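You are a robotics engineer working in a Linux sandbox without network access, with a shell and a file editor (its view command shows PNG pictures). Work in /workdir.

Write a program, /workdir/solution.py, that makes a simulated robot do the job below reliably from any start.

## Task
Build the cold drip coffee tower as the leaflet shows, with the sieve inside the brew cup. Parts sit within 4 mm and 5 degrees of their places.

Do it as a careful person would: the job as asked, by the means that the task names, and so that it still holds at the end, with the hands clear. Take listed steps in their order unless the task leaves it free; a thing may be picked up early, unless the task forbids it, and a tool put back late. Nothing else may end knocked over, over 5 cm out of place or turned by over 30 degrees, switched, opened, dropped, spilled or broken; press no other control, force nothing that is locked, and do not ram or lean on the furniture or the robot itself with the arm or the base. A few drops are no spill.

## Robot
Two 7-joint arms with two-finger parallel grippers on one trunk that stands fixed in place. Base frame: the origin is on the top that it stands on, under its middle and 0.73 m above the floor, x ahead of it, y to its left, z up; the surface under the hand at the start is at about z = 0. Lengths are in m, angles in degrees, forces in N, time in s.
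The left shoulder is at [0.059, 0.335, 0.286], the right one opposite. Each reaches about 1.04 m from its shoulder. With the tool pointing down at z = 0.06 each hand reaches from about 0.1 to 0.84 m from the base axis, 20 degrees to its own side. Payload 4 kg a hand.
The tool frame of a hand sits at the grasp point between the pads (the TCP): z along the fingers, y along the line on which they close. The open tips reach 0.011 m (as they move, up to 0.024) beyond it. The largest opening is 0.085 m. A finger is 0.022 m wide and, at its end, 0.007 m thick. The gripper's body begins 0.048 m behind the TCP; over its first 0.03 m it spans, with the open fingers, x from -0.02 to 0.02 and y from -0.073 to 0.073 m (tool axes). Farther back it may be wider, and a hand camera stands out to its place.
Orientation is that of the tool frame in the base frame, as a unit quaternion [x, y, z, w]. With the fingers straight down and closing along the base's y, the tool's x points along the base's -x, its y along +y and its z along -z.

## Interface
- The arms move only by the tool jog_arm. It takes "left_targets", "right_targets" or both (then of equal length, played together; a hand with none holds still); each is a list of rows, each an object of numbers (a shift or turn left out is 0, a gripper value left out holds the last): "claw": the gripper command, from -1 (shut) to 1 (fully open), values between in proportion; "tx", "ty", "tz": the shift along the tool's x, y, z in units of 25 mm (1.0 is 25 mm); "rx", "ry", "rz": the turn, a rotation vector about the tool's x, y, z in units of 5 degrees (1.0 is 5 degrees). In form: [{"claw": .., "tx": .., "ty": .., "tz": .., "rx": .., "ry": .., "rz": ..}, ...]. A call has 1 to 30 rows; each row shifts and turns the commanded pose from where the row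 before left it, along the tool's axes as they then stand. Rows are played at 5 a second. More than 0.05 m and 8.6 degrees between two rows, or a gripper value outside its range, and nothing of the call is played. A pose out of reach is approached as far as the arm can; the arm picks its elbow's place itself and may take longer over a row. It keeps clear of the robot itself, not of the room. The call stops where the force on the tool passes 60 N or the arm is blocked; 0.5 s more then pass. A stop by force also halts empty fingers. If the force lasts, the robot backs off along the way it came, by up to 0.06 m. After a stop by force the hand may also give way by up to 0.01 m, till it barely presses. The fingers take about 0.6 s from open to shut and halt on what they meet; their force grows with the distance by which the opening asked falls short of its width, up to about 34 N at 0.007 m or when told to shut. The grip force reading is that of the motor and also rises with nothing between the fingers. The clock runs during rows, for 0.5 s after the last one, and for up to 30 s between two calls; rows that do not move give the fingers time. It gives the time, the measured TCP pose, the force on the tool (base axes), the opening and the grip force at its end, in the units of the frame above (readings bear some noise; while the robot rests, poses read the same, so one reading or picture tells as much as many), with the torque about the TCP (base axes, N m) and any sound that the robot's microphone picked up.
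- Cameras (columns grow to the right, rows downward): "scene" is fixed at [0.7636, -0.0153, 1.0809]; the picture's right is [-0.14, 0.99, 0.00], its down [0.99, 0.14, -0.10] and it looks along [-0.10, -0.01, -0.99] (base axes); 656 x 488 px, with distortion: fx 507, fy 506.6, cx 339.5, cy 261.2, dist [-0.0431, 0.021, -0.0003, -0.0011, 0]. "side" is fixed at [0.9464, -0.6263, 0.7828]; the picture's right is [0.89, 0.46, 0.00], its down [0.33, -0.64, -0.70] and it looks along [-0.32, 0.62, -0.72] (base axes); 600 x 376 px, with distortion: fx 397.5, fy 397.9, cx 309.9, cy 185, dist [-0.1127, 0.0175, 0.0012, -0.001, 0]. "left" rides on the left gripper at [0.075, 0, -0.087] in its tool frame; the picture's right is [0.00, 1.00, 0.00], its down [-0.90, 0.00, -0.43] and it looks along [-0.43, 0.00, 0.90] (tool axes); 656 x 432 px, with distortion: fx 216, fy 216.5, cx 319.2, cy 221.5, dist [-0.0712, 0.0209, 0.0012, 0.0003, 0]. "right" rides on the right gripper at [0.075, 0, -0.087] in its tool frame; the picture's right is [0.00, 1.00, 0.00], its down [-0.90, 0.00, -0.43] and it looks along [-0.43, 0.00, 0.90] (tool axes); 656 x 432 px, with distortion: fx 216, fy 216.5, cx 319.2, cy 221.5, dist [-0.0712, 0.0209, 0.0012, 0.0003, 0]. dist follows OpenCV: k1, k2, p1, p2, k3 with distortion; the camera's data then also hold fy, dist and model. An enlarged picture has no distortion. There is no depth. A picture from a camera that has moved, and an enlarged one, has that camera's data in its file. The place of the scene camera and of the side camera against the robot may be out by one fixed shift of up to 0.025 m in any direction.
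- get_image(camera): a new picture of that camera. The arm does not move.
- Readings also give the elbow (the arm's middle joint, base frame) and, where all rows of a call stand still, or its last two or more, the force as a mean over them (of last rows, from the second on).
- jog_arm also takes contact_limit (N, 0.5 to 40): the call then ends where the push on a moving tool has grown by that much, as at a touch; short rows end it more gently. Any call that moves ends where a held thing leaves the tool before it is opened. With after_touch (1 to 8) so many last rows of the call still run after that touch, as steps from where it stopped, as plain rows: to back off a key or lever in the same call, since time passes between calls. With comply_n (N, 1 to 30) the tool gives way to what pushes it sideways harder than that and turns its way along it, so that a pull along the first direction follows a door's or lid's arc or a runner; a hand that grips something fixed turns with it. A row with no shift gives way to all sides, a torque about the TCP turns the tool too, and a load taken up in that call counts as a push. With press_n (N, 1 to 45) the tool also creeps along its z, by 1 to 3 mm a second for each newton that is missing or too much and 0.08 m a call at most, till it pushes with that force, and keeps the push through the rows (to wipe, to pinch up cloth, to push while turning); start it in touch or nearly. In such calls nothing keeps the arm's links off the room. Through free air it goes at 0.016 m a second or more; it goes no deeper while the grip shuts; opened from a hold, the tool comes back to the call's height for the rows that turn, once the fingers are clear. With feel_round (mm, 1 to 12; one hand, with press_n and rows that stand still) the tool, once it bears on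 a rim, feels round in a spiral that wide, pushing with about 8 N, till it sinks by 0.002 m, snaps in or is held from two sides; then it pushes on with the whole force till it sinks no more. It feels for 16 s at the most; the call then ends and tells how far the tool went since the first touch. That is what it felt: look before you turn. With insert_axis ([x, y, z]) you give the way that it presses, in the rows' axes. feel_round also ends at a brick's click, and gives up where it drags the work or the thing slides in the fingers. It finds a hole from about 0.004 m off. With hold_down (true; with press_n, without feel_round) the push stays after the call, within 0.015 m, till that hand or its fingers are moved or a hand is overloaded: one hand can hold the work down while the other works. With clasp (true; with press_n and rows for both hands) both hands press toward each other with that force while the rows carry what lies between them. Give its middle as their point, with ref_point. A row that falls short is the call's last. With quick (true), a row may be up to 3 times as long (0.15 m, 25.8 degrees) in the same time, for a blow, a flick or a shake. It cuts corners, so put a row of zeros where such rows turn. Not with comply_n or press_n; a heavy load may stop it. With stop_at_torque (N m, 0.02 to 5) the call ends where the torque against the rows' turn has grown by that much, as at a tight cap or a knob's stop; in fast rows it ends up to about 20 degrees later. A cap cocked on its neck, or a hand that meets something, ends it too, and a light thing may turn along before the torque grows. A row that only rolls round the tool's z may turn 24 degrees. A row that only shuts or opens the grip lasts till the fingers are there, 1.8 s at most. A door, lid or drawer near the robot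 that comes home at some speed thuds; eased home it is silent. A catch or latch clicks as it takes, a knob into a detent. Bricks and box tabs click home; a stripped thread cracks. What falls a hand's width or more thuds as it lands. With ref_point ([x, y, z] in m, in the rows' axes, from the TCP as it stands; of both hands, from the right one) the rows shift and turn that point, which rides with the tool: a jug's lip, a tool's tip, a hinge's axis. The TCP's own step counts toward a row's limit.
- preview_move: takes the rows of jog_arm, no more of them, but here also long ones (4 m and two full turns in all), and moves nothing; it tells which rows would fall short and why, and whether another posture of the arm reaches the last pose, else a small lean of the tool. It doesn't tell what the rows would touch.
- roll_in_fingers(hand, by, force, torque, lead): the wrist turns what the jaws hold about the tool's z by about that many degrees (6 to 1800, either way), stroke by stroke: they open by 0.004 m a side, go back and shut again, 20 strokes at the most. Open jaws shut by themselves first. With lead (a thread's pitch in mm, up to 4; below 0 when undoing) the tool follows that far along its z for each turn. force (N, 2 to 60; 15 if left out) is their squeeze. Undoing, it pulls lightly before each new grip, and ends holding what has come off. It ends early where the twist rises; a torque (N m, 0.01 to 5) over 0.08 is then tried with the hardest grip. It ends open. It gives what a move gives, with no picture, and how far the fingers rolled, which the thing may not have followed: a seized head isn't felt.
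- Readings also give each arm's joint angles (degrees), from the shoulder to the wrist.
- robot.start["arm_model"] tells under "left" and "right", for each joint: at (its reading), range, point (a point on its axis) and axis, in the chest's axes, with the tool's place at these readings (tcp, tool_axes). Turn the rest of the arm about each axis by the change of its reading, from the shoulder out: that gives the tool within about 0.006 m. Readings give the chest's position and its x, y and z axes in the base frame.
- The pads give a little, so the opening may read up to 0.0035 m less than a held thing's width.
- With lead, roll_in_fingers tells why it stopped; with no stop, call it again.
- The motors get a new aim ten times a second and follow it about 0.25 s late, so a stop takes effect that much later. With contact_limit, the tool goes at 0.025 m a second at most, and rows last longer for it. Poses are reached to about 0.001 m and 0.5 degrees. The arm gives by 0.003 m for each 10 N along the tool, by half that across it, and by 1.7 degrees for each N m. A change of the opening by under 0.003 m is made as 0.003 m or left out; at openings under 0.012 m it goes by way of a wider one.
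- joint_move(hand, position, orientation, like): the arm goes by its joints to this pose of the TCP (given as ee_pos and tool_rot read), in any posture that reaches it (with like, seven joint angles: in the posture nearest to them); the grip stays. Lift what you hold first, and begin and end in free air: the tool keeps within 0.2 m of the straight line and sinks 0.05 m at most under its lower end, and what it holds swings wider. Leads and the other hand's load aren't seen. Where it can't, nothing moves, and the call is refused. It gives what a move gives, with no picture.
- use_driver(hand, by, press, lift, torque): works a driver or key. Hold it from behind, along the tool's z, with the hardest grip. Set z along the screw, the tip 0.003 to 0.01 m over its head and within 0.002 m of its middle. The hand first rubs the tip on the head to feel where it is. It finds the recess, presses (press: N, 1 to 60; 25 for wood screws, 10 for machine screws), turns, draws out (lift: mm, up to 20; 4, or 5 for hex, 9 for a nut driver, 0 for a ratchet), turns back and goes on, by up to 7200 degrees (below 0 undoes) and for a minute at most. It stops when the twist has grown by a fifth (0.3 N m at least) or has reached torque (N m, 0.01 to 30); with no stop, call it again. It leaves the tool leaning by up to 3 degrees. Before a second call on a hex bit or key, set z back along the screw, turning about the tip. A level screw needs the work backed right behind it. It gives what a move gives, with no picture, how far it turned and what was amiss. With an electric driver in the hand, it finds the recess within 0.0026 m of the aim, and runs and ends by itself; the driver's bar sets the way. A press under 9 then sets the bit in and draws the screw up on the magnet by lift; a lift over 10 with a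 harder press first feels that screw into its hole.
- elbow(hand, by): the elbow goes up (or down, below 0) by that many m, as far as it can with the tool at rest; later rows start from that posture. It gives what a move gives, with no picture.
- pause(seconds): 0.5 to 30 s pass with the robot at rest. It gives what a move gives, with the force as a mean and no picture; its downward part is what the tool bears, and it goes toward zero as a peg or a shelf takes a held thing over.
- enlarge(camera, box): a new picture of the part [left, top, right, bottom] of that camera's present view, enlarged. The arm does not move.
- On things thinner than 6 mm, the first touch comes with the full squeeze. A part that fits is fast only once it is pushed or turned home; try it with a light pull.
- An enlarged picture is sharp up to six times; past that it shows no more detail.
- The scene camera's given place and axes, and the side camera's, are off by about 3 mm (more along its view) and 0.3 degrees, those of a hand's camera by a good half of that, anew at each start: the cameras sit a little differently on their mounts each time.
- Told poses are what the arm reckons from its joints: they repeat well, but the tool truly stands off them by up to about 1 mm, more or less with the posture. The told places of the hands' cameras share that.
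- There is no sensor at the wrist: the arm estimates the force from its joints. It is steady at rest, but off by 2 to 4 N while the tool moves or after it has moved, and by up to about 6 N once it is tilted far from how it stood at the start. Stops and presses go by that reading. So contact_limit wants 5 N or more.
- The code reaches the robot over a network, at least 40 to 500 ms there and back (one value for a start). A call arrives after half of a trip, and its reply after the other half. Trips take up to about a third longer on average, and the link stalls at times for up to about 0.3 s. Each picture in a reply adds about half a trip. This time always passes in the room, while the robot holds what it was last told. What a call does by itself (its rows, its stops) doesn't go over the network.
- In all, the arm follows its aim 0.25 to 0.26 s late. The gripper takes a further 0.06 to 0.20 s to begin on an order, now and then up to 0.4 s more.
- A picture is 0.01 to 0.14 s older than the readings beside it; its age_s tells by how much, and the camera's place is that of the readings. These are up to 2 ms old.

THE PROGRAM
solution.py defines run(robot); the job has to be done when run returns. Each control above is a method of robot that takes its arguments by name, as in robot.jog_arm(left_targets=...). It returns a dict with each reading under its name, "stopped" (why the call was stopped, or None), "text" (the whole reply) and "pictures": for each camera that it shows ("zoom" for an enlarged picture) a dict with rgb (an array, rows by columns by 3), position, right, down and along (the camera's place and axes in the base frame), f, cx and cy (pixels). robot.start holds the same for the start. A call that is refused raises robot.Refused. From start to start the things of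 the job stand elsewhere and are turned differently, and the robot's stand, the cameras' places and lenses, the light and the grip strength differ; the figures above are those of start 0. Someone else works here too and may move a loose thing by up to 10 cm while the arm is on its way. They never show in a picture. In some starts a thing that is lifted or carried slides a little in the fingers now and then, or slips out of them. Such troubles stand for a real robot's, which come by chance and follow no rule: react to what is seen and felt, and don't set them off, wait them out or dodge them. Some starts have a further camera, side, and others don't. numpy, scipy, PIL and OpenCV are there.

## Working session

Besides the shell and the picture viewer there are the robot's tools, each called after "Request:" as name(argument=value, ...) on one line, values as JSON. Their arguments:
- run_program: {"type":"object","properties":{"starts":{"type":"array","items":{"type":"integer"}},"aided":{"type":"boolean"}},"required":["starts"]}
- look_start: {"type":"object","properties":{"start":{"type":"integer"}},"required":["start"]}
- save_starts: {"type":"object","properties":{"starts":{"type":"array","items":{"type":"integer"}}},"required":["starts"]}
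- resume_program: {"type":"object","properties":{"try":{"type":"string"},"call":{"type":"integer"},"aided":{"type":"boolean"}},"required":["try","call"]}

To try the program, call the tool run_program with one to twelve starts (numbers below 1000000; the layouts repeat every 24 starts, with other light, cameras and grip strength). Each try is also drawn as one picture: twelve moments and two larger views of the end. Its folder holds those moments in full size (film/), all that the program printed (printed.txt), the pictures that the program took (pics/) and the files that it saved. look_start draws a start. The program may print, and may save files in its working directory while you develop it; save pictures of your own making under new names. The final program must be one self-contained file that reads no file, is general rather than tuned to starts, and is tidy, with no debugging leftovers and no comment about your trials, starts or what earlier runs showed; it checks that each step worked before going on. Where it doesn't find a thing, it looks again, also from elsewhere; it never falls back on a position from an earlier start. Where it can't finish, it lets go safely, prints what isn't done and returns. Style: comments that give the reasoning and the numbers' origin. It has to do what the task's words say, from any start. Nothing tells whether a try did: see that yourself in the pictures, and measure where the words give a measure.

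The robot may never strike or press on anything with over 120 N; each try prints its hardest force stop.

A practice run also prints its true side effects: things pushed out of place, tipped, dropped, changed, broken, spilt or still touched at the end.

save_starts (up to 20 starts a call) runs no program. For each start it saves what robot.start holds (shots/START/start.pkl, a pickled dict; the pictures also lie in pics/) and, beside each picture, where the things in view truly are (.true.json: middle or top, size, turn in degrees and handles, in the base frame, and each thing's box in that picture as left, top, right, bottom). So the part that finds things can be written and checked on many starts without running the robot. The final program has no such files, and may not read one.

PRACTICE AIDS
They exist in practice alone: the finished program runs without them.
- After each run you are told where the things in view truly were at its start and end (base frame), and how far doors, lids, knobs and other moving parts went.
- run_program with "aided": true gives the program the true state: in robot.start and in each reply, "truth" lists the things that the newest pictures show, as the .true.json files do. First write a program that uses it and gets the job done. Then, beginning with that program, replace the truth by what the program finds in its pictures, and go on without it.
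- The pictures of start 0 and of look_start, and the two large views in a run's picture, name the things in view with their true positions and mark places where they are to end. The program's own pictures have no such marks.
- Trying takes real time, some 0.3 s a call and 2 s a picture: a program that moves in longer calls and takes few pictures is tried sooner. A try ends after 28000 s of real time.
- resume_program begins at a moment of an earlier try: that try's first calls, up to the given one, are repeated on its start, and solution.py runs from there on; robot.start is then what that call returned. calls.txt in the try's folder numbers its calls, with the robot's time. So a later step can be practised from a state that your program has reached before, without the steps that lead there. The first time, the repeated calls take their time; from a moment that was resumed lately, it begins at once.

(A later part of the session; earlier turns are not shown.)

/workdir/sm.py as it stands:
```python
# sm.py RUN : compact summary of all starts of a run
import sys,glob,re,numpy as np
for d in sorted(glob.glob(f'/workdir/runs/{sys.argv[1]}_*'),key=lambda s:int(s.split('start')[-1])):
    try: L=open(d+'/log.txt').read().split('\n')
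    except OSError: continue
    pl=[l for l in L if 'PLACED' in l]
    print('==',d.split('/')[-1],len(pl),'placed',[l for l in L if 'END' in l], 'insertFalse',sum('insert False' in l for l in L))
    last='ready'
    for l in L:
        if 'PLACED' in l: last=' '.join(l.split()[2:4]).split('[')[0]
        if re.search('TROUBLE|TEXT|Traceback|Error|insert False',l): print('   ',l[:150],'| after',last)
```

```bash
cd /workdir; python sm.py 048 | cut -c1-150
```

```text
== 048_start264 14 placed ['4126.9 END real 5467 rss 473 MB'] insertFalse 0
     630.0 TEXT FORCED DROP cup [ 590.5 -189.8  186.4] tilt 0.2 | after ring 
     635.8 TROUBLE the cup slipped out of the fingers | after ring 
     668.0 TROUBLE the cup is not where it was seen | after ring 
     711.1 TROUBLE the cup had to be pushed into the open | after ring 
     855.6 TEXT FORCED DROP sieve [ 675.2 -217.5  132.6] tilt 0.4 | after cup 
     861.5 TROUBLE the sieve slipped out of the fingers | after cup 
    1588.1 TEXT FORCED DROP rod [688.6  21.7 330.2] tilt 1.2 | after lid 
    1593.8 TROUBLE the rod slipped out of the fingers | after lid 
    1633.5 TROUBLE the rod is not where it was seen | after lid 
    1640.0 TROUBLE the rod is not where it was seen | after lid 
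    1647.7 TROUBLE the rod is not where it was seen | after lid 
    1678.1 TROUBLE the rod is not where it was seen | after lid 
    1690.4 TROUBLE the rod is not where it was seen | after lid 
    1697.7 TROUBLE the rod is not where it was seen | after lid 
    1719.2 TROUBLE the rod is not where it was seen | after lid 
    1725.3 TROUBLE the rod is not where it was seen | after lid 
    1731.5 TROUBLE the rod is not where it was seen | after lid 
    1758.2 TROUBLE the rod is not where it was seen | after lid 
    1776.8 TROUBLE the rod is not where it was seen | after lid 
    1805.0 TROUBLE the rod is not where it was seen | after lid 
    1812.4 TROUBLE the rod is not where it was seen | after lid 
    1818.9 TROUBLE the rod is not where it was seen | after lid 
    1849.2 TROUBLE the rod is not where it was seen | after lid 
    1857.2 TROUBLE the rod is not where it was seen | after lid 
    1864.6 TROUBLE the rod is not where it was seen | after lid 
    1864.6 TROUBLE no rod is found | after lid 
    1902.7 TROUBLE the rod is not where it was seen | after lid 
    1909.9 TROUBLE the rod is not where it was seen | after lid 
    1916.3 TROUBLE the rod is not where it was seen | after lid 
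    1948.6 TROUBLE the rod is not where it was seen | after lid 
    1962.3 TROUBLE the rod is not where it was seen | after lid 
    1974.8 TROUBLE the rod is not where it was seen | after lid 
    1997.6 TROUBLE the rod is not where it was seen | after lid 
    2004.0 TROUBLE the rod is not where it was seen | after lid 
    2011.5 TROUBLE the rod is not where it was seen | after lid 
    2039.8 TROUBLE the rod is not where it was seen | after lid 
    2047.0 TROUBLE the rod is not where it was seen | after lid 
    2055.6 TROUBLE the rod is not where it was seen | after lid 
    2091.4 TROUBLE the rod is not where it was seen | after lid 
    2091.4 TROUBLE the rod is not where it was seen | after lid 
    2128.1 TROUBLE the rod is not where it was seen | after lid 
    2135.2 TROUBLE the rod is not where it was seen | after lid 
    2142.4 TROUBLE the rod is not where it was seen | after lid 
    2165.7 TROUBLE the rod is not where it was seen | after lid 
    2182.6 TROUBLE the rod is not where it was seen | after lid 
    2182.6 TROUBLE the rod is not where it was seen | after lid 
    2219.3 TROUBLE the rod is not where it was seen | after lid 
    2226.4 TROUBLE the rod is not where it was seen | after lid 
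    2233.6 TROUBLE the rod is not where it was seen | after lid 
    2257.7 TROUBLE the rod is not where it was seen | after lid 
    2265.3 TROUBLE the rod is not where it was seen | after lid 
    2272.8 TROUBLE the rod is not where it was seen | after lid 
    2294.1 TROUBLE the rod is not where it was seen | after lid 
    2301.6 TROUBLE the rod is not where it was seen | after lid 
    2310.0 TROUBLE the rod is not where it was seen | after lid 
    2349.7 TROUBLE the rod is not where it was seen | after lid 
    2357.1 TROUBLE the rod is not where it was seen | after lid 
    2364.2 TROUBLE the rod is not where it was seen | after lid 
    2390.0 TROUBLE the rod is not where it was seen | after lid 
    2404.8 TROUBLE the rod is not where it was seen | after lid 
    2404.8 TROUBLE no rod is found | after lid 
    2442.2 TROUBLE the rod is not where it was seen | after lid 
    2449.3 TROUBLE the rod is not where it was seen | after lid 
    2456.4 TROUBLE the rod is not where it was seen | after lid 
    2481.3 TROUBLE the rod is not where it was seen | after lid 
    2489.3 TROUBLE the rod is not where it was seen | after lid 
    2495.9 TROUBLE the rod is not where it was seen | after lid 
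    2520.7 TROUBLE the rod is not where it was seen | after lid 
    2527.8 TROUBLE the rod is not where it was seen | after lid 
    2535.0 TROUBLE the rod is not where it was seen | after lid 
    2570.9 TROUBLE the rod is not where it was seen | after lid 
    2588.8 TROUBLE the rod is not where it was seen | after lid 
    2606.1 TROUBLE the rod is not where it was seen | after lid 
    2633.1 TROUBLE the rod is not where it was seen | after lid 
    2639.9 TROUBLE the rod is not where it was seen | after lid 
    2647.3 TROUBLE the rod is not where it was seen | after lid 
    2673.3 TROUBLE the rod is not where it was seen | after lid 
    2673.3 TROUBLE no rod is found | after lid 
    2711.3 TROUBLE the rod is not where it was seen | after lid 
    2718.7 TROUBLE the rod is not where it was seen | after lid 
    2725.8 TROUBLE the rod is not where it was seen | after lid 
    2750.8 TROUBLE the rod is not where it was seen | after lid 
    2758.3 TROUBLE the rod is not where it was seen | after lid 
    2764.5 TROUBLE the rod is not where it was seen | after lid 
    2786.2 TROUBLE the rod is not where it was seen | after lid 
    2793.9 TROUBLE the rod is not where it was seen | after lid 
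    2801.2 TROUBLE the rod is not where it was seen | after lid 
    2858.9 TROUBLE the rod is not where it was seen | after lid 
    2858.9 TROUBLE no rod is found | after lid 
    2897.4 TROUBLE the rod is not where it was seen | after lid 
    2904.6 TROUBLE the rod is not where it was seen | after lid 
    2911.9 TROUBLE the rod is not where it was seen | after lid 
    2937.1 TROUBLE the rod is not where it was seen | after lid 
    2944.6 TROUBLE the rod is not where it was seen | after lid 
    2951.8 TROUBLE the rod is not where it was seen | after lid 
    2973.1 TROUBLE the rod is not where it was seen | after lid 
    2979.2 TROUBLE the rod is not where it was seen | after lid 
    2986.6 TROUBLE the rod is not where it was seen | after lid 
    3045.3 TROUBLE the rod is not where it was seen | after lid 
    3053.3 TROUBLE the rod is not where it was seen | after lid 
    3060.6 TROUBLE the rod is not where it was seen | after lid 
    3060.6 TROUBLE no rod is found | after lid 
    3098.9 TROUBLE the rod is not where it was seen | after lid 
    3106.1 TROUBLE the rod is not where it was seen | after lid 
    3130.7 TROUBLE the rod is not where it was seen | after lid 
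    3138.4 TROUBLE the rod is not where it was seen | after lid 
    3144.9 TROUBLE the rod is not where it was seen | after lid 
    3166.8 TROUBLE the rod is not where it was seen | after lid 
    3173.2 TROUBLE the rod is not where it was seen | after lid 
    3181.6 TROUBLE the rod is not where it was seen | after lid 
    3239.5 TROUBLE the rod is not where it was seen | after lid 
    3247.1 TROUBLE the rod is not where it was seen | after lid 
    3254.8 TROUBLE no rod is found | after lid 
    3292.2 TROUBLE the rod is not where it was seen | after lid 
    3299.4 TROUBLE the rod is not where it was seen | after lid 
    3323.2 TROUBLE the rod is not where it was seen | after lid 
    3330.8 TROUBLE the rod is not where it was seen | after lid 
    3338.1 TROUBLE the rod is not where it was seen | after lid 
    3358.9 TROUBLE the rod is not where it was seen | after lid 
    3365.9 TROUBLE the rod is not where it was seen | after lid 
    3423.4 TROUBLE the rod is not where it was seen | after lid 
    3430.7 TROUBLE the rod is not where it was seen | after lid 
    3430.7 TROUBLE no rod is found | after lid 
    3468.1 TROUBLE the rod is not where it was seen | after lid 
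    3493.2 TROUBLE the rod is not where it was seen | after lid 
    3500.3 TROUBLE the rod is not where it was seen | after lid 
    3507.5 TROUBLE the rod is not where it was seen | after lid 
    3527.2 TROUBLE the rod is not where it was seen | after lid 
    3534.5 TROUBLE the rod is not where it was seen | after lid 
    3541.6 TROUBLE the rod is not where it was seen | after lid 
    3598.6 TROUBLE the rod is not where it was seen | after lid 
    3598.6 TROUBLE no rod is found | after lid 
    3643.2 TROUBLE the rod is not where it was seen | after lid 
    3669.8 TROUBLE the rod is not where it was seen | after lid 
    3676.9 TROUBLE the rod is not where it was seen | after lid 
    3684.4 TROUBLE the rod is not where it was seen | after lid 
    3707.0 TROUBLE the rod is not where it was seen | after lid 
    3746.4 TROUBLE the rod is not where it was seen | after lid 
    3751.3 TROUBLE no rod is found | after lid 
    3803.3 TROUBLE the rod is not where it was seen | after lid 
    3829.8 TROUBLE the rod is not where it was seen | after lid 
    3838.0 TROUBLE the rod is not where it was seen | after lid 
    3845.5 TROUBLE the rod is not where it was seen | after lid 
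    3888.1 TROUBLE the rod is not where it was seen | after lid 
    3911.8 TROUBLE the rod is not where it was seen | after lid 
    3925.8 TROUBLE the rod is not where it was seen | after lid 
    3932.3 TROUBLE the rod is not where it was seen | after lid 
    3956.4 TROUBLE the rod is not where it was seen | after lid 
    3963.6 TROUBLE the rod is not where it was seen | after lid 
    3970.7 TROUBLE the rod is not where it was seen | after lid 
    3970.7 TROUBLE no rod is found | after lid 
    4007.7 TROUBLE the rod is not where it was seen | after lid 
    4014.8 TROUBLE the rod is not where it was seen | after lid 
    4038.1 TROUBLE the rod is not where it was seen | after lid 
    4045.4 TROUBLE the rod is not where it was seen | after lid 
    4052.5 TROUBLE the rod is not where it was seen | after lid 
    4122.5 TROUBLE no rod is found | after lid 
== 048_start268 15 placed ['2015.4 END real 2517 rss 441 MB'] insertFalse 0
     241.7 TROUBLE the carafe has just been moved | after ready
     739.7 TEXT FORCED DROP cup [613.5 -58.8  65.1] tilt 0.1 | after ring 
     745.9 TROUBLE the cup slipped out of the fingers | after ring 
     995.4 TEXT FORCED DROP dish [591.2 239.6  79.7] tilt 0.4 | after sieve 
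    1001.6 TROUBLE the dish slipped out of the fingers | after sieve 
    1494.6 TEXT FORCED DROP reservoir [480.6 240.7 123.9] tilt 0.5 | after ring 
    1500.7 TROUBLE the reservoir slipped out of the fingers | after ring 
    1654.6 TEXT FORCED DROP lid [701.4   2.8 156.9] tilt 1.5 | after reservoir 
    1660.5 TROUBLE the lid slipped out of the fingers | after reservoir 
    1846.7 TEXT FORCED DROP rod [619.9 210.5 179.2] tilt 0.9 | after lid 
    1852.5 TROUBLE the rod slipped out of the fingers | after lid 
== 048_start275 15 placed ['1640.4 END real 2253 rss 455 MB'] insertFalse 0
     170.0 TROUBLE the reservoir could not be taken as it lay | after ready
     696.5 TEXT FORCED DROP sieve [ 711.6 -127.6  102.8] tilt 0.1 | after cup 
     701.6 TROUBLE the sieve slipped out of the fingers | after cup 
     979.1 TEXT FORCED DROP short post [616.5 187.7 161.5] tilt 0.4 | after short post
     984.4 TROUBLE the short post slipped out of the fingers | after short post
    1106.3 TEXT FORCED DROP short post [658.4 377.5 103.4] tilt 0.4 | after short post
    1111.7 TROUBLE the short post slipped out of the fingers | after short post
    1357.6 TROUBLE the lid has just been moved | after reservoir 
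    1484.6 TEXT FORCED DROP rod [610.5 193.8 364.7] tilt 0.3 | after lid 
    1489.8 TROUBLE the rod slipped out of the fingers | after lid 
    1621.2 TEXT UNWIND left [125.1, -14.2, 149.0, 86.0, 7.2, 81.8, 53.2] [-26.4, 13.0, 2.1, 85.3, -0.5, 81.5, 58.6] [0.42 0.52 0.34] time_s: 1621.2 | 
== 048_start281 11 placed ['2775.7 END real 3772 rss 472 MB'] insertFalse 0
     421.2 TEXT FORCED DROP cup [ 581.5 -162.2  132.6] tilt 0.3 | after ring 
     426.4 TROUBLE the cup slipped out of the fingers | after ring 
     545.4 TEXT FORCED DROP sieve [ 690.9 -216.3  132.7] tilt 0.1 | after cup 
     550.2 TROUBLE the sieve slipped out of the fingers | after cup 
     845.2 TROUBLE something was heard to fall | after short post
     850.1 TROUBLE something was heard to fall | after short post
     854.5 TROUBLE parts have come off the tower | after short post
     891.6 TROUBLE the short post is not where it was seen | after short post
     897.6 TROUBLE the short post is not where it was seen | after short post
     913.1 TROUBLE the short post is not where it was seen | after short post
     931.5 TROUBLE the short post is not where it was seen | after short post
     953.1 TROUBLE the right arm has no place to look from | after short post
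     953.1 TROUBLE the left arm has no clear way to [0.7  0.23 0.13] | after short post
     988.2 TROUBLE the right arm has no clear way to [ 0.42 -0.52  0.34] | after short post
    1040.2 TROUBLE the short post is not where it was seen | after short post
    1046.5 TROUBLE the short post is not where it was seen | after short post
    1057.7 TROUBLE the short post is not where it was seen | after short post
    1078.1 TROUBLE the short post is not where it was seen | after short post
    1083.8 TROUBLE the short post is not where it was seen | after short post
    1106.1 TROUBLE the short post is not where it was seen | after short post
    1147.5 TROUBLE the short post is not where it was seen | after short post
    1249.2 TROUBLE the short post is not where it was seen | after short post
    1265.7 TROUBLE the short post is not where it was seen | after short post
    1292.3 TROUBLE the short post is not where it was seen | after short post
    1338.0 TROUBLE the short post is not where it was seen | after short post
    1338.0 TROUBLE no short post is found | after short post
    1378.9 TROUBLE the short post is not where it was seen | after short post
    1399.2 TROUBLE the short post is not where it was seen | after short post
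    1461.2 TROUBLE the short post is not where it was seen | after short post
    1461.2 TROUBLE no short post is found | after short post
    1505.8 TROUBLE the short post is not where it was seen | after short post
    1526.8 TROUBLE the short post is not where it was seen | after short post
    1589.7 TROUBLE the short post is not where it was seen | after short post
    1589.7 TROUBLE no short post is found | after short post
    1679.2 TROUBLE no short post is found | after short post
    1730.7 TROUBLE the short post is not where it was seen | after short post
    1741.8 TROUBLE the short post is not where it was seen | after short post
    1778.2 TROUBLE the short post is not where it was seen | after short post
    1820.9 TROUBLE the short post is not where it was seen | after short post
    1820.9 TROUBLE no short post is found | after short post
    1865.8 TROUBLE the short post is not where it was seen | after short post
    1920.2 TROUBLE no short post is found | after short post
    2013.4 TROUBLE no short post is found | after short post
    2061.8 TROUBLE the short post is not where it was seen | after short post
    2093.7 TROUBLE the short post is not where it was seen | after short post
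    2119.1 TROUBLE no short post is found | after short post
    2173.1 TROUBLE the short post is not where it was seen | after short post
    2183.7 TROUBLE the short post is not where it was seen | after short post
    2195.9 TROUBLE the short post is not where it was seen | after short post
    2252.8 TROUBLE no short post is found | after short post
    2330.1 TROUBLE the short post is not where it was seen | after short post
    2356.9 TROUBLE no short post is found | after short post
    2454.3 TROUBLE no short post is found | after short post
    2505.5 TROUBLE the short post is not where it was seen | after short post
    2558.9 TROUBLE no short post is found | after short post
    2655.7 TROUBLE the short post is not where it was seen | after short post
    2662.9 TROUBLE no short post is found | after short post
    2759.9 TROUBLE no short post is found | after short post
```

```bash
cd /workdir; cp old/final_b.py solution.py; python - <<'EOF'
s=open('sm.py').read()
s=s.replace("    last='ready'\n","    last='ready'; seen=set()\n").replace("l): print('   ',l[:150],'| after',last)","l) and (l[7:50],last) not in seen: seen.add((l[7:50],last)); print('   ',l[:130],'| after',last)")
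open('sm.py','w').write(s)
EOF
awk '$1>775 && $1<856' runs/048_start281/log.txt | grep -v 'confirm\|ELBOW' | cut -c1-175 | tail -42
```

```text
 777.3   locate d063 short post [695.8 345.3  10.6] tilt 0.0 moved [1.3  4.67 1.84] 0.0deg agr [0.81 0.87] shifts [0. 0. 0.] [0. 0. 0.] 0.3s
 777.3   inspected short post [695.8 345.3  10.6] tilt 0.0 0.69
 781.3   locate d064 short post [695.5 345.3   9.6] tilt 0.0 moved [-0.28  0.02 -0.98] 0.0deg agr [0.92] shifts [0. 0. 0.] 0.0s
 784.5   feel left left 0.8 F [-0.6 -0.7 -0.2] j [ 3 50  8 71 -7 52 -2] 
 786.7   grip left 0.0 -> 21.6 32.7
 798.2   grip right 85.0 -> 85.3 0.1
 798.2   locate d065 short post [581.3  28.2 197.4] tilt 0.2 moved [ 0.01 -0.07 -0.36] 0.4deg agr [0.74 0.77] shifts [-0.23 -0.22 -0.24] [ 0.09 -0.13  0.91] 0.3s
 802.1   locate d066 short post [580.   26.7 172.7] tilt 0.3 moved [-0.14  0.09 -0.08] 0.4deg agr [0.74 0.71] shifts [-0.36 -0.34 -0.25] [0.02 0.16 0.8 ] 0.2s
 809.1   feel left left 0.2 F [-1.2 -0.7  0.2] j [29 37 -2 68  1 67  0] 
 809.1   locate d067 short post [579.7  26.9 154. ] tilt 0.1 moved [-0.1  -0.05  0.07] 0.3deg agr [0.7  0.72] shifts [-0.43 -0.4  -0.21] [0.1  0.04 0.86] 0.2s
 809.1   insert True miss 0.4
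 812.0   grip left 29.6 -> 29.7 0.0
 816.6   locate d068 short post [579.5  27.4 153.9] tilt 0.3 moved [-0.14 -0.08  0.18] 0.3deg agr [0.88 0.71] shifts [-0.21 -0.2  -0.21] [-0.13  0.18  0.88] 0.2s
 816.6   LIKE sight short post 0.77 agr 0.78 marks [108, 155]
 816.6 PLACED short post [579.5  27.2 153.7] tilt 0.0 off [29.41 51.51] cpu 7 real 1233
 816.6 SNAP s0529_step10.pkl
 822.3     move left [0.42 0.52 0.34] err 2.2 mm 0.33 deg j [-19  13  11  86  -2  82  60] pred [-1 82 59] strain 0.00
 825.5 CHOOSE ('left', 'short post [694.5 222.    8.7] tilt 0.0', 'tilt 0', array([ 0.  ,  0.  , 79.24]), 'slack', 0.008, 'cost 0.25') 0.0s
 827.8   grip left 38.0 -> 38.3 0.1
 833.0   locate d069 short post [695.8 225.2  10. ] tilt 0.1 moved [1.34 3.05 1.25] 0.1deg agr [0.73 0.79] shifts [0. 0. 0.] [0. 0. 0.] 0.3s
 833.0   inspected short post [695.8 225.2  10. ] tilt 0.1 0.63
 837.7   locate d070 short post [695.8 225.    9.5] tilt 0.1 moved [ 0.07 -0.12 -0.47] 0.0deg agr [0.89] shifts [0. 0. 0.] 0.0s
 840.7   feel left left 0.5 F [-1.3  0.8  1.2] j [12 57  8 55 -7 69  2] 
 842.8   grip left 0.0 -> 21.6 33.0
 842.8       TRUTH short post [581. -76. 207.] tilt 6
 845.2 TROUBLE something was heard to fall
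 845.2 SNAP s0550_survey.pkl
 845.2       TRUTH short post [ 787. -327. -674.] tilt 67
 850.1 TROUBLE something was heard to fall
 850.1 SNAP s0551_survey.pkl
 850.1       TRUTH short post [ 599. -322. -719.] tilt 90
 850.1 AUDIT begins
 854.5   locate d071 short post [579.9  27.1 154.1] tilt 0.3 moved [ 0.19 -0.27  0.32] 0.3deg agr [0.87] shifts [-0.01  0.    0.76] 0.0s
 854.5   locate d072 short post [576.9 -72.9 153.5] tilt 0.5 moved [-2.64  3.07 -0.28] 0.5deg agr [0.39] shifts [-0.01  0.    0.76] 0.0s
 854.5   LIKE audit short post 0.28 agr 0.39 marks [107]
 854.5   locate d073 dish [550.4 -26.  175.2] tilt 0.8 moved [ 0.82 -1.87  0.43] 0.8deg agr [0.73] shifts [-0.01  0.    0.76] 0.0s
 854.5   locate d074 cup [550.4 -25.  121.6] tilt 0.4 moved [ 0.71 -0.28 -0.1 ] 0.4deg agr [0.85] shifts [-0.01  0.    0.76] 0.0s
 854.5   locate d075 ring [550.5 -24.4 144.4] tilt 0.4 moved [-0.22  0.04 -0.38] 0.4deg agr [0.88] shifts [-0.01  0.    0.76] 0.0s
 854.5 TROUBLE parts have come off the tower
 854.5 SNAP s0558_survey.pkl
```

```bash
cd /workdir; ls; ls src dev old | head -120; wc -l src/*.py; cmp solution.py old/final_b.py && echo same
```

```text
__pycache__
bench.py
cal9.pkl
dev
devlib.py
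drift.py
e1.py
ed.py
fitm.py
meas1.py
mk.sh
mont.py
none.txt
old
pics
res.py
runs
shots
showpk.py
sl.py
sm.py
solution.py
src
start0
sum.py
sum2.py
sz.py
t1.py
t10.py
t11.py
t12.py
t13.py
t14.py
t15.py
t16.py
t17.py
t18.py
t19.py
t2.py
t20.py
t21.py
t22.py
t23.py
t24.py
t25.py
t26.py
t27.py
t28.py
t29.py
t3.py
t30.py
t31.py
t32.py
t33.py
t34.py
t35.py
t36.py
t37.py
t38.py
t39.py
t4.py
t40.py
t41.py
t42.py
t43.py
t44.py
t45.py
t46.py
t47.py
t48.py
t5.py
t50.py
t51.py
t52.py
t53.py
t54.py
t55.py
t6.py
t7.py
t8.py
t9.py
dev:
drag.py
drop.py
e1.py
e2.py
e3.py
e4.py
f_plan_there.py
few.py
first.py
hook.py
lib0.py
ready.py
resume.py
topple.py

old:
devlib1.py
final_a.py
final_b.py
src1
src_026
src_027
src_032
src_033
src_037

src:
a_head.py
b_shapes.py
c_vision.py
d_arm.py
e_table.py
f_plan.py
g_job.py
   136 src/a_head.py
   202 src/b_shapes.py
   406 src/c_vision.py
   228 src/d_arm.py
   230 src/e_table.py
   291 src/f_plan.py
   602 src/g_job.py
  2095 total
same
```

```bash
cd /workdir; ls runs | tail -20; ls runs/048_start281 | head -30; wc runs/048_start281/log.txt
```

```text
041_start283
041_start284
041_start285
041_start286
041_start302
042_start287
042_start288
042_start292
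042_start294
042_start297
042_start299
043_start288
044_start249
045_start249
046_start249
047_start247
048_start264
048_start268
048_start275
048_start281
calls.txt
d001_loc_carafe.pkl
d002_loc_carafe.pkl
d003_loc_carafe.pkl
d004_loc_carafe.pkl
d005_loc_carafe.pkl
d006_loc_carafe.pkl
d007_loc_long_post.pkl
d008_loc_long_post.pkl
d009_loc_long_post.pkl
d010_loc_long_post.pkl
d011_loc_long_post.pkl
d012_loc_long_post.pkl
d013_loc_long_post.pkl
d014_loc_long_post.pkl
d015_loc_long_post.pkl
d016_loc_long_post.pkl
d017_loc_long_post.pkl
d018_loc_long_post.pkl
d019_loc_long_post.pkl
d020_loc_long_post.pkl
d021_loc_long_post.pkl
d022_loc_long_post.pkl
d023_loc_long_post.pkl
d024_loc_long_post.pkl
d025_loc_ring.pkl
d026_loc_ring.pkl
d027_loc_ring.pkl
d028_loc_ring.pkl
d029_loc_ring.pkl
 1124 15317 89816 runs/048_start281/log.txt
```

```bash
cd /workdir; grep -n "" runs/048_start281/log.txt | awk -F: '{print}' | grep -n -i "short" | head -80 | cut -c1-220
```

```text
18:18:  70.1     short post [694.6 281.3   8.7] tilt 0.0 0.88
19:19:  70.1     short post [694.6 340.5   8.7] tilt 0.0 0.78
20:20:  70.1     short post [694.7 222.    8.7] tilt 0.0 0.78
23:23:  70.1   confirm - [('ring', 0.82), ('ring', 0.89), ('reservoir', 0.67), ('carafe', 0.78), ('cup', 0.79), ('dish', 0.66), ('lid', 0.83), ('sieve', 0.71), ('long post', 0.86), ('long post', 0.88), ('long post', 0.78
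45:45: 138.9   confirm - [('ring', 0.82), ('ring', 0.89), ('reservoir', 0.69), ('cup', 0.78), ('dish', 0.66), ('lid', 0.84), ('sieve', 0.72), ('long post', 0.87), ('long post', 0.87), ('long post', 0.77), ('short post', 
66:66: 203.0   confirm - [('ring', 0.85), ('ring', 0.89), ('reservoir', 0.68), ('cup', 0.79), ('dish', 0.65), ('lid', 0.84), ('sieve', 0.68), ('long post', 0.88), ('long post', 0.77), ('short post', 0.82), ('short post',
87:87: 269.3   confirm - [('ring', 0.84), ('ring', 0.9), ('reservoir', 0.69), ('cup', 0.79), ('dish', 0.66), ('lid', 0.84), ('sieve', 0.69), ('long post', 0.77), ('short post', 0.83), ('short post', 0.77), ('short post',
108:108: 330.5   confirm - [('ring', 0.87), ('ring', 0.9), ('reservoir', 0.68), ('cup', 0.79), ('dish', 0.66), ('lid', 0.84), ('sieve', 0.7), ('short post', 0.82), ('short post', 0.77), ('short post', 0.77), ('rod', 0.72
129:129: 395.3   confirm - [('ring', 0.9), ('reservoir', 0.69), ('cup', 0.78), ('dish', 0.66), ('lid', 0.84), ('sieve', 0.71), ('short post', 0.82), ('short post', 0.76), ('short post', 0.76), ('rod', 0.7)]  []
141:141: 429.9   confirm - [('ring', 0.89), ('reservoir', 0.69), ('dish', 0.66), ('lid', 0.84), ('sieve', 0.69), ('short post', 0.81), ('short post', 0.76), ('short post', 0.76), ('rod', 0.72)]  []
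175:175: 517.8   confirm - [('ring', 0.89), ('reservoir', 0.69), ('dish', 0.67), ('lid', 0.83), ('sieve', 0.69), ('short post', 0.81), ('short post', 0.76), ('short post', 0.75), ('rod', 0.72)]  []
186:186: 553.7   confirm - [('ring', 0.89), ('reservoir', 0.68), ('dish', 0.66), ('lid', 0.84), ('short post', 0.82), ('short post', 0.77), ('short post', 0.76), ('rod', 0.73)]  []
214:214: 639.5   confirm - [('ring', 0.9), ('reservoir', 0.68), ('dish', 0.66), ('lid', 0.84), ('short post', 0.82), ('short post', 0.76), ('short post', 0.76), ('rod', 0.72)]  []
220:220: 654.4   confirm - [('reservoir', 0.4), ('lid', 0.88), ('short post', 0.81), ('short post', 0.71), ('rod', 0.6)]  []
236:236: 705.0   confirm - [('ring', 0.9), ('reservoir', 0.69), ('lid', 0.84), ('short post', 0.83), ('short post', 0.77), ('short post', 0.77), ('rod', 0.69)]  []
237:237: 705.0 CHOOSE ('left', 'short post [694.5 281.3   8.7] tilt 0.0', 'tilt 15', array([ 2.39,  0.  , 77.42]), 'slack', 0.008, 'cost 0.93') 1.2s
239:239: 713.6   locate d057 short post [695.6 285.2  10.3] tilt 0.2 moved [1.   3.72 1.56] 0.2deg agr [0.8  0.83] shifts [0. 0. 0.] [0. 0. 0.] 0.3s
240:240: 713.6   inspected short post [695.6 285.2  10.3] tilt 0.2 0.68
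241:241: 713.6   confirm - [('ring', 0.33), ('short post', 0.23), ('short post', 0.53)]  []
242:242: 717.5   locate d058 short post [695.6 285.4  10. ] tilt 0.2 moved [ 0.04  0.21 -0.31] 0.0deg agr [0.85] shifts [0. 0. 0.] 0.0s
246:246: 740.2   locate d059 short post [580.7 -76.3 196.8] tilt 0.3 moved [ 0.06  0.06 -0.59] 0.2deg agr [0.82 0.67] shifts [-0.25  0.   -0.38] [0.11 0.29 0.8 ] 0.3s
247:247: 744.2   locate d060 short post [580.4 -76.4 172.8] tilt 0.3 moved [0.09 0.19 0.07] 0.1deg agr [0.76 0.68] shifts [-0.11  0.03 -0.23] [0.1  0.14 0.71] 0.3s
249:249: 751.2   locate d061 short post [580.2 -76.2 153.8] tilt 0.3 moved [ 0.17  0.23 -0.07] 0.2deg agr [0.66 0.65] shifts [-0.1   0.12 -0.16] [ 0.19 -0.01  0.8 ] 0.2s
252:252: 758.5   locate d062 short post [579.4 -75.5 153.6] tilt 0.1 moved [-0.37  0.33 -0.1 ] 0.1deg agr [0.83 0.69] shifts [-0.2   0.17 -0.54] [0.04 0.17 0.82] 0.3s
253:253: 758.5   LIKE sight short post 0.69 agr 0.75 marks [105, 150]
254:254: 758.5 PLACED short post [579.5 -75.6 153.7] tilt 0.0 off [ 29.38 -51.25] cpu 9 real 1135
257:257: 768.4   confirm - [('ring', 0.89), ('reservoir', 0.68), ('lid', 0.84), ('short post', 0.76), ('short post', 0.74), ('rod', 0.68)]  []
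258:258: 768.4 CHOOSE ('left', 'short post [694.5 340.6   8.7] tilt 0.0', 'tilt 8', array([ 1.29,  0.  , 79.15]), 'slack', 0.008, 'cost 0.69') 0.1s
261:261: 777.3   locate d063 short post [695.8 345.3  10.6] tilt 0.0 moved [1.3  4.67 1.84] 0.0deg agr [0.81 0.87] shifts [0. 0. 0.] [0. 0. 0.] 0.3s
262:262: 777.3   inspected short post [695.8 345.3  10.6] tilt 0.0 0.69
263:263: 777.3   confirm - [('ring', 0.29), ('short post', 0.76)]  []
264:264: 781.3   locate d064 short post [695.5 345.3   9.6] tilt 0.0 moved [-0.28  0.02 -0.98] 0.0deg agr [0.92] shifts [0. 0. 0.] 0.0s
268:268: 798.2   locate d065 short post [581.3  28.2 197.4] tilt 0.2 moved [ 0.01 -0.07 -0.36] 0.4deg agr [0.74 0.77] shifts [-0.23 -0.22 -0.24] [ 0.09 -0.13  0.91] 0.3s
269:269: 802.1   locate d066 short post [580.   26.7 172.7] tilt 0.3 moved [-0.14  0.09 -0.08] 0.4deg agr [0.74 0.71] shifts [-0.36 -0.34 -0.25] [0.02 0.16 0.8 ] 0.2s
271:271: 809.1   locate d067 short post [579.7  26.9 154. ] tilt 0.1 moved [-0.1  -0.05  0.07] 0.3deg agr [0.7  0.72] shifts [-0.43 -0.4  -0.21] [0.1  0.04 0.86] 0.2s
274:274: 816.6   locate d068 short post [579.5  27.4 153.9] tilt 0.3 moved [-0.14 -0.08  0.18] 0.3deg agr [0.88 0.71] shifts [-0.21 -0.2  -0.21] [-0.13  0.18  0.88] 0.2s
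275:275: 816.6   LIKE sight short post 0.77 agr 0.78 marks [108, 155]
276:276: 816.6 PLACED short post [579.5  27.2 153.7] tilt 0.0 off [29.41 51.51] cpu 7 real 1233
279:279: 825.5   confirm - [('ring', 0.9), ('reservoir', 0.69), ('lid', 0.83), ('short post', 0.77), ('rod', 0.68)]  []
280:280: 825.5 CHOOSE ('left', 'short post [694.5 222.    8.7] tilt 0.0', 'tilt 0', array([ 0.  ,  0.  , 79.24]), 'slack', 0.008, 'cost 0.25') 0.0s
282:282: 833.0   locate d069 short post [695.8 225.2  10. ] tilt 0.1 moved [1.34 3.05 1.25] 0.1deg agr [0.73 0.79] shifts [0. 0. 0.] [0. 0. 0.] 0.3s
283:283: 833.0   inspected short post [695.8 225.2  10. ] tilt 0.1 0.63
285:285: 837.7   locate d070 short post [695.8 225.    9.5] tilt 0.1 moved [ 0.07 -0.12 -0.47] 0.0deg agr [0.89] shifts [0. 0. 0.] 0.0s
288:288: 842.8       TRUTH short post [581. -76. 207.] tilt 6
291:291: 845.2       TRUTH short post [ 787. -327. -674.] tilt 67
294:294: 850.1       TRUTH short post [ 599. -322. -719.] tilt 90
297:297: 854.5   locate d071 short post [579.9  27.1 154.1] tilt 0.3 moved [ 0.19 -0.27  0.32] 0.3deg agr [0.87] shifts [-0.01  0.    0.76] 0.0s
298:298: 854.5   locate d072 short post [576.9 -72.9 153.5] tilt 0.5 moved [-2.64  3.07 -0.28] 0.5deg agr [0.39] shifts [-0.01  0.    0.76] 0.0s
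299:299: 854.5   LIKE audit short post 0.28 agr 0.39 marks [107]
306:306: 858.5 FIND d076 short post 13.2s scene changes 1
307:307: 877.1 FIND d077 short post 10.2s right changes False
308:308: 877.1       short post [559.2  57.  102.7] tilt 141.6 0.41 credit [1.]
309:309: 877.1       short post [ 448.6 -118.2   39.5] tilt 103.7 0.36 credit [1.]
310:310: 877.1       short post [437.1 -33.7  18.9] tilt 67.3 0.27 credit [1.]
311:311: 877.1       short post [432.3 -37.4  19.7] tilt 90.0 0.25 credit [1.]
312:312: 877.1       short post [598.3  45.9   8.7] tilt 0.0 0.24 credit [1.]
313:313: 891.6   locate d078 short post [575.4  35.  122.1] tilt 175.1 moved [ 2.    0.43 -7.05] 4.0deg agr [0.64 0.07] shifts [0. 0. 0.] [0. 0. 0.] 0.2s
314:314: 891.6   locate d079 short post [538.   62.7  19.7] tilt 90.0 moved [-9.31 -7.81  0.  ] 9.7deg agr [0.27 0.2 ] shifts [0. 0. 0.] [0. 0. 0.] 0.2s
315:315: 891.6 TROUBLE the short post is not where it was seen
316:316: 891.6   VERIFY False short post [559.2  57.  102.7] tilt 141.6
317:317: 897.6   locate d080 short post [434.9 -76.9  28.9] tilt 130.1 moved [ 2.63  3.43 -3.75] 4.3deg agr [0.22 0.34] shifts [0. 0. 0.] [0. 0. 0.] 0.2s
318:318: 897.6   locate d081 short post [433.5 -97.7  19.7] tilt 90.0 moved [ 3.5  -8.78  0.  ] 7.6deg agr [0.21 0.29] shifts [0. 0. 0.] [0. 0. 0.] 0.2s
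319:319: 897.6 TROUBLE the short post is not where it was seen
320:320: 897.6   VERIFY False short post [ 448.6 -118.2   39.5] tilt 103.7
322:322: 901.8 FIND d082 short post 6.8s right changes False
323:323: 901.8       short post [487.8 -83.1  16.7] tilt 46.2 0.35 credit [1.]
324:324: 901.8       short post [ 786.3 -145.9   19.7] tilt 90.0 0.20 credit [0.89]
325:325: 901.8       short post [763.3 -60.6  19.7] tilt 90.0 0.20 credit [0.93]
326:326: 901.8       short post [538.  -90.6  48.6] tilt 110.4 0.19 credit [1.]
327:327: 901.8       short post [ 763.4 -111.4   19.7] tilt 90.0 0.19 credit [0.9]
328:328: 913.1   locate d083 short post [523.1 -89.  -15.1] tilt 13.7 moved [ 0.91 -0.3   0.15] 1.7deg agr [0.51 0.  ] shifts [0. 0. 0.] [0. 0. 0.] 0.2s
329:329: 913.1   locate d084 short post [488.1 -84.8  19.7] tilt 90.0 moved [ 2.44 -1.93  0.  ] 4.6deg agr [0.44 0.  ] shifts [0. 0. 0.] [0. 0. 0.] 0.2s
330:330: 913.1 TROUBLE the short post is not where it was seen
331:331: 913.1   VERIFY False short post [487.8 -83.1  16.7] tilt 46.2
332:332: 917.5 FIND d085 short post 8.3s right changes False
333:333: 917.5       short post [562.9  56.6  19.7] tilt 90.0 0.36 credit [0.98]
334:334: 917.5       short post [595.1  57.2  19.7] tilt 90.0 0.21 credit [1.]
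335:335: 917.5       short post [563.4  77.   19.4] tilt 75.3 0.20 credit [0.98]
336:336: 917.5       short post [559.9  51.4  35.6] tilt 91.9 0.19 credit [0.99]
337:337: 917.5       short post [601.6  48.6  19.7] tilt 90.0 0.17 credit [1.]
```

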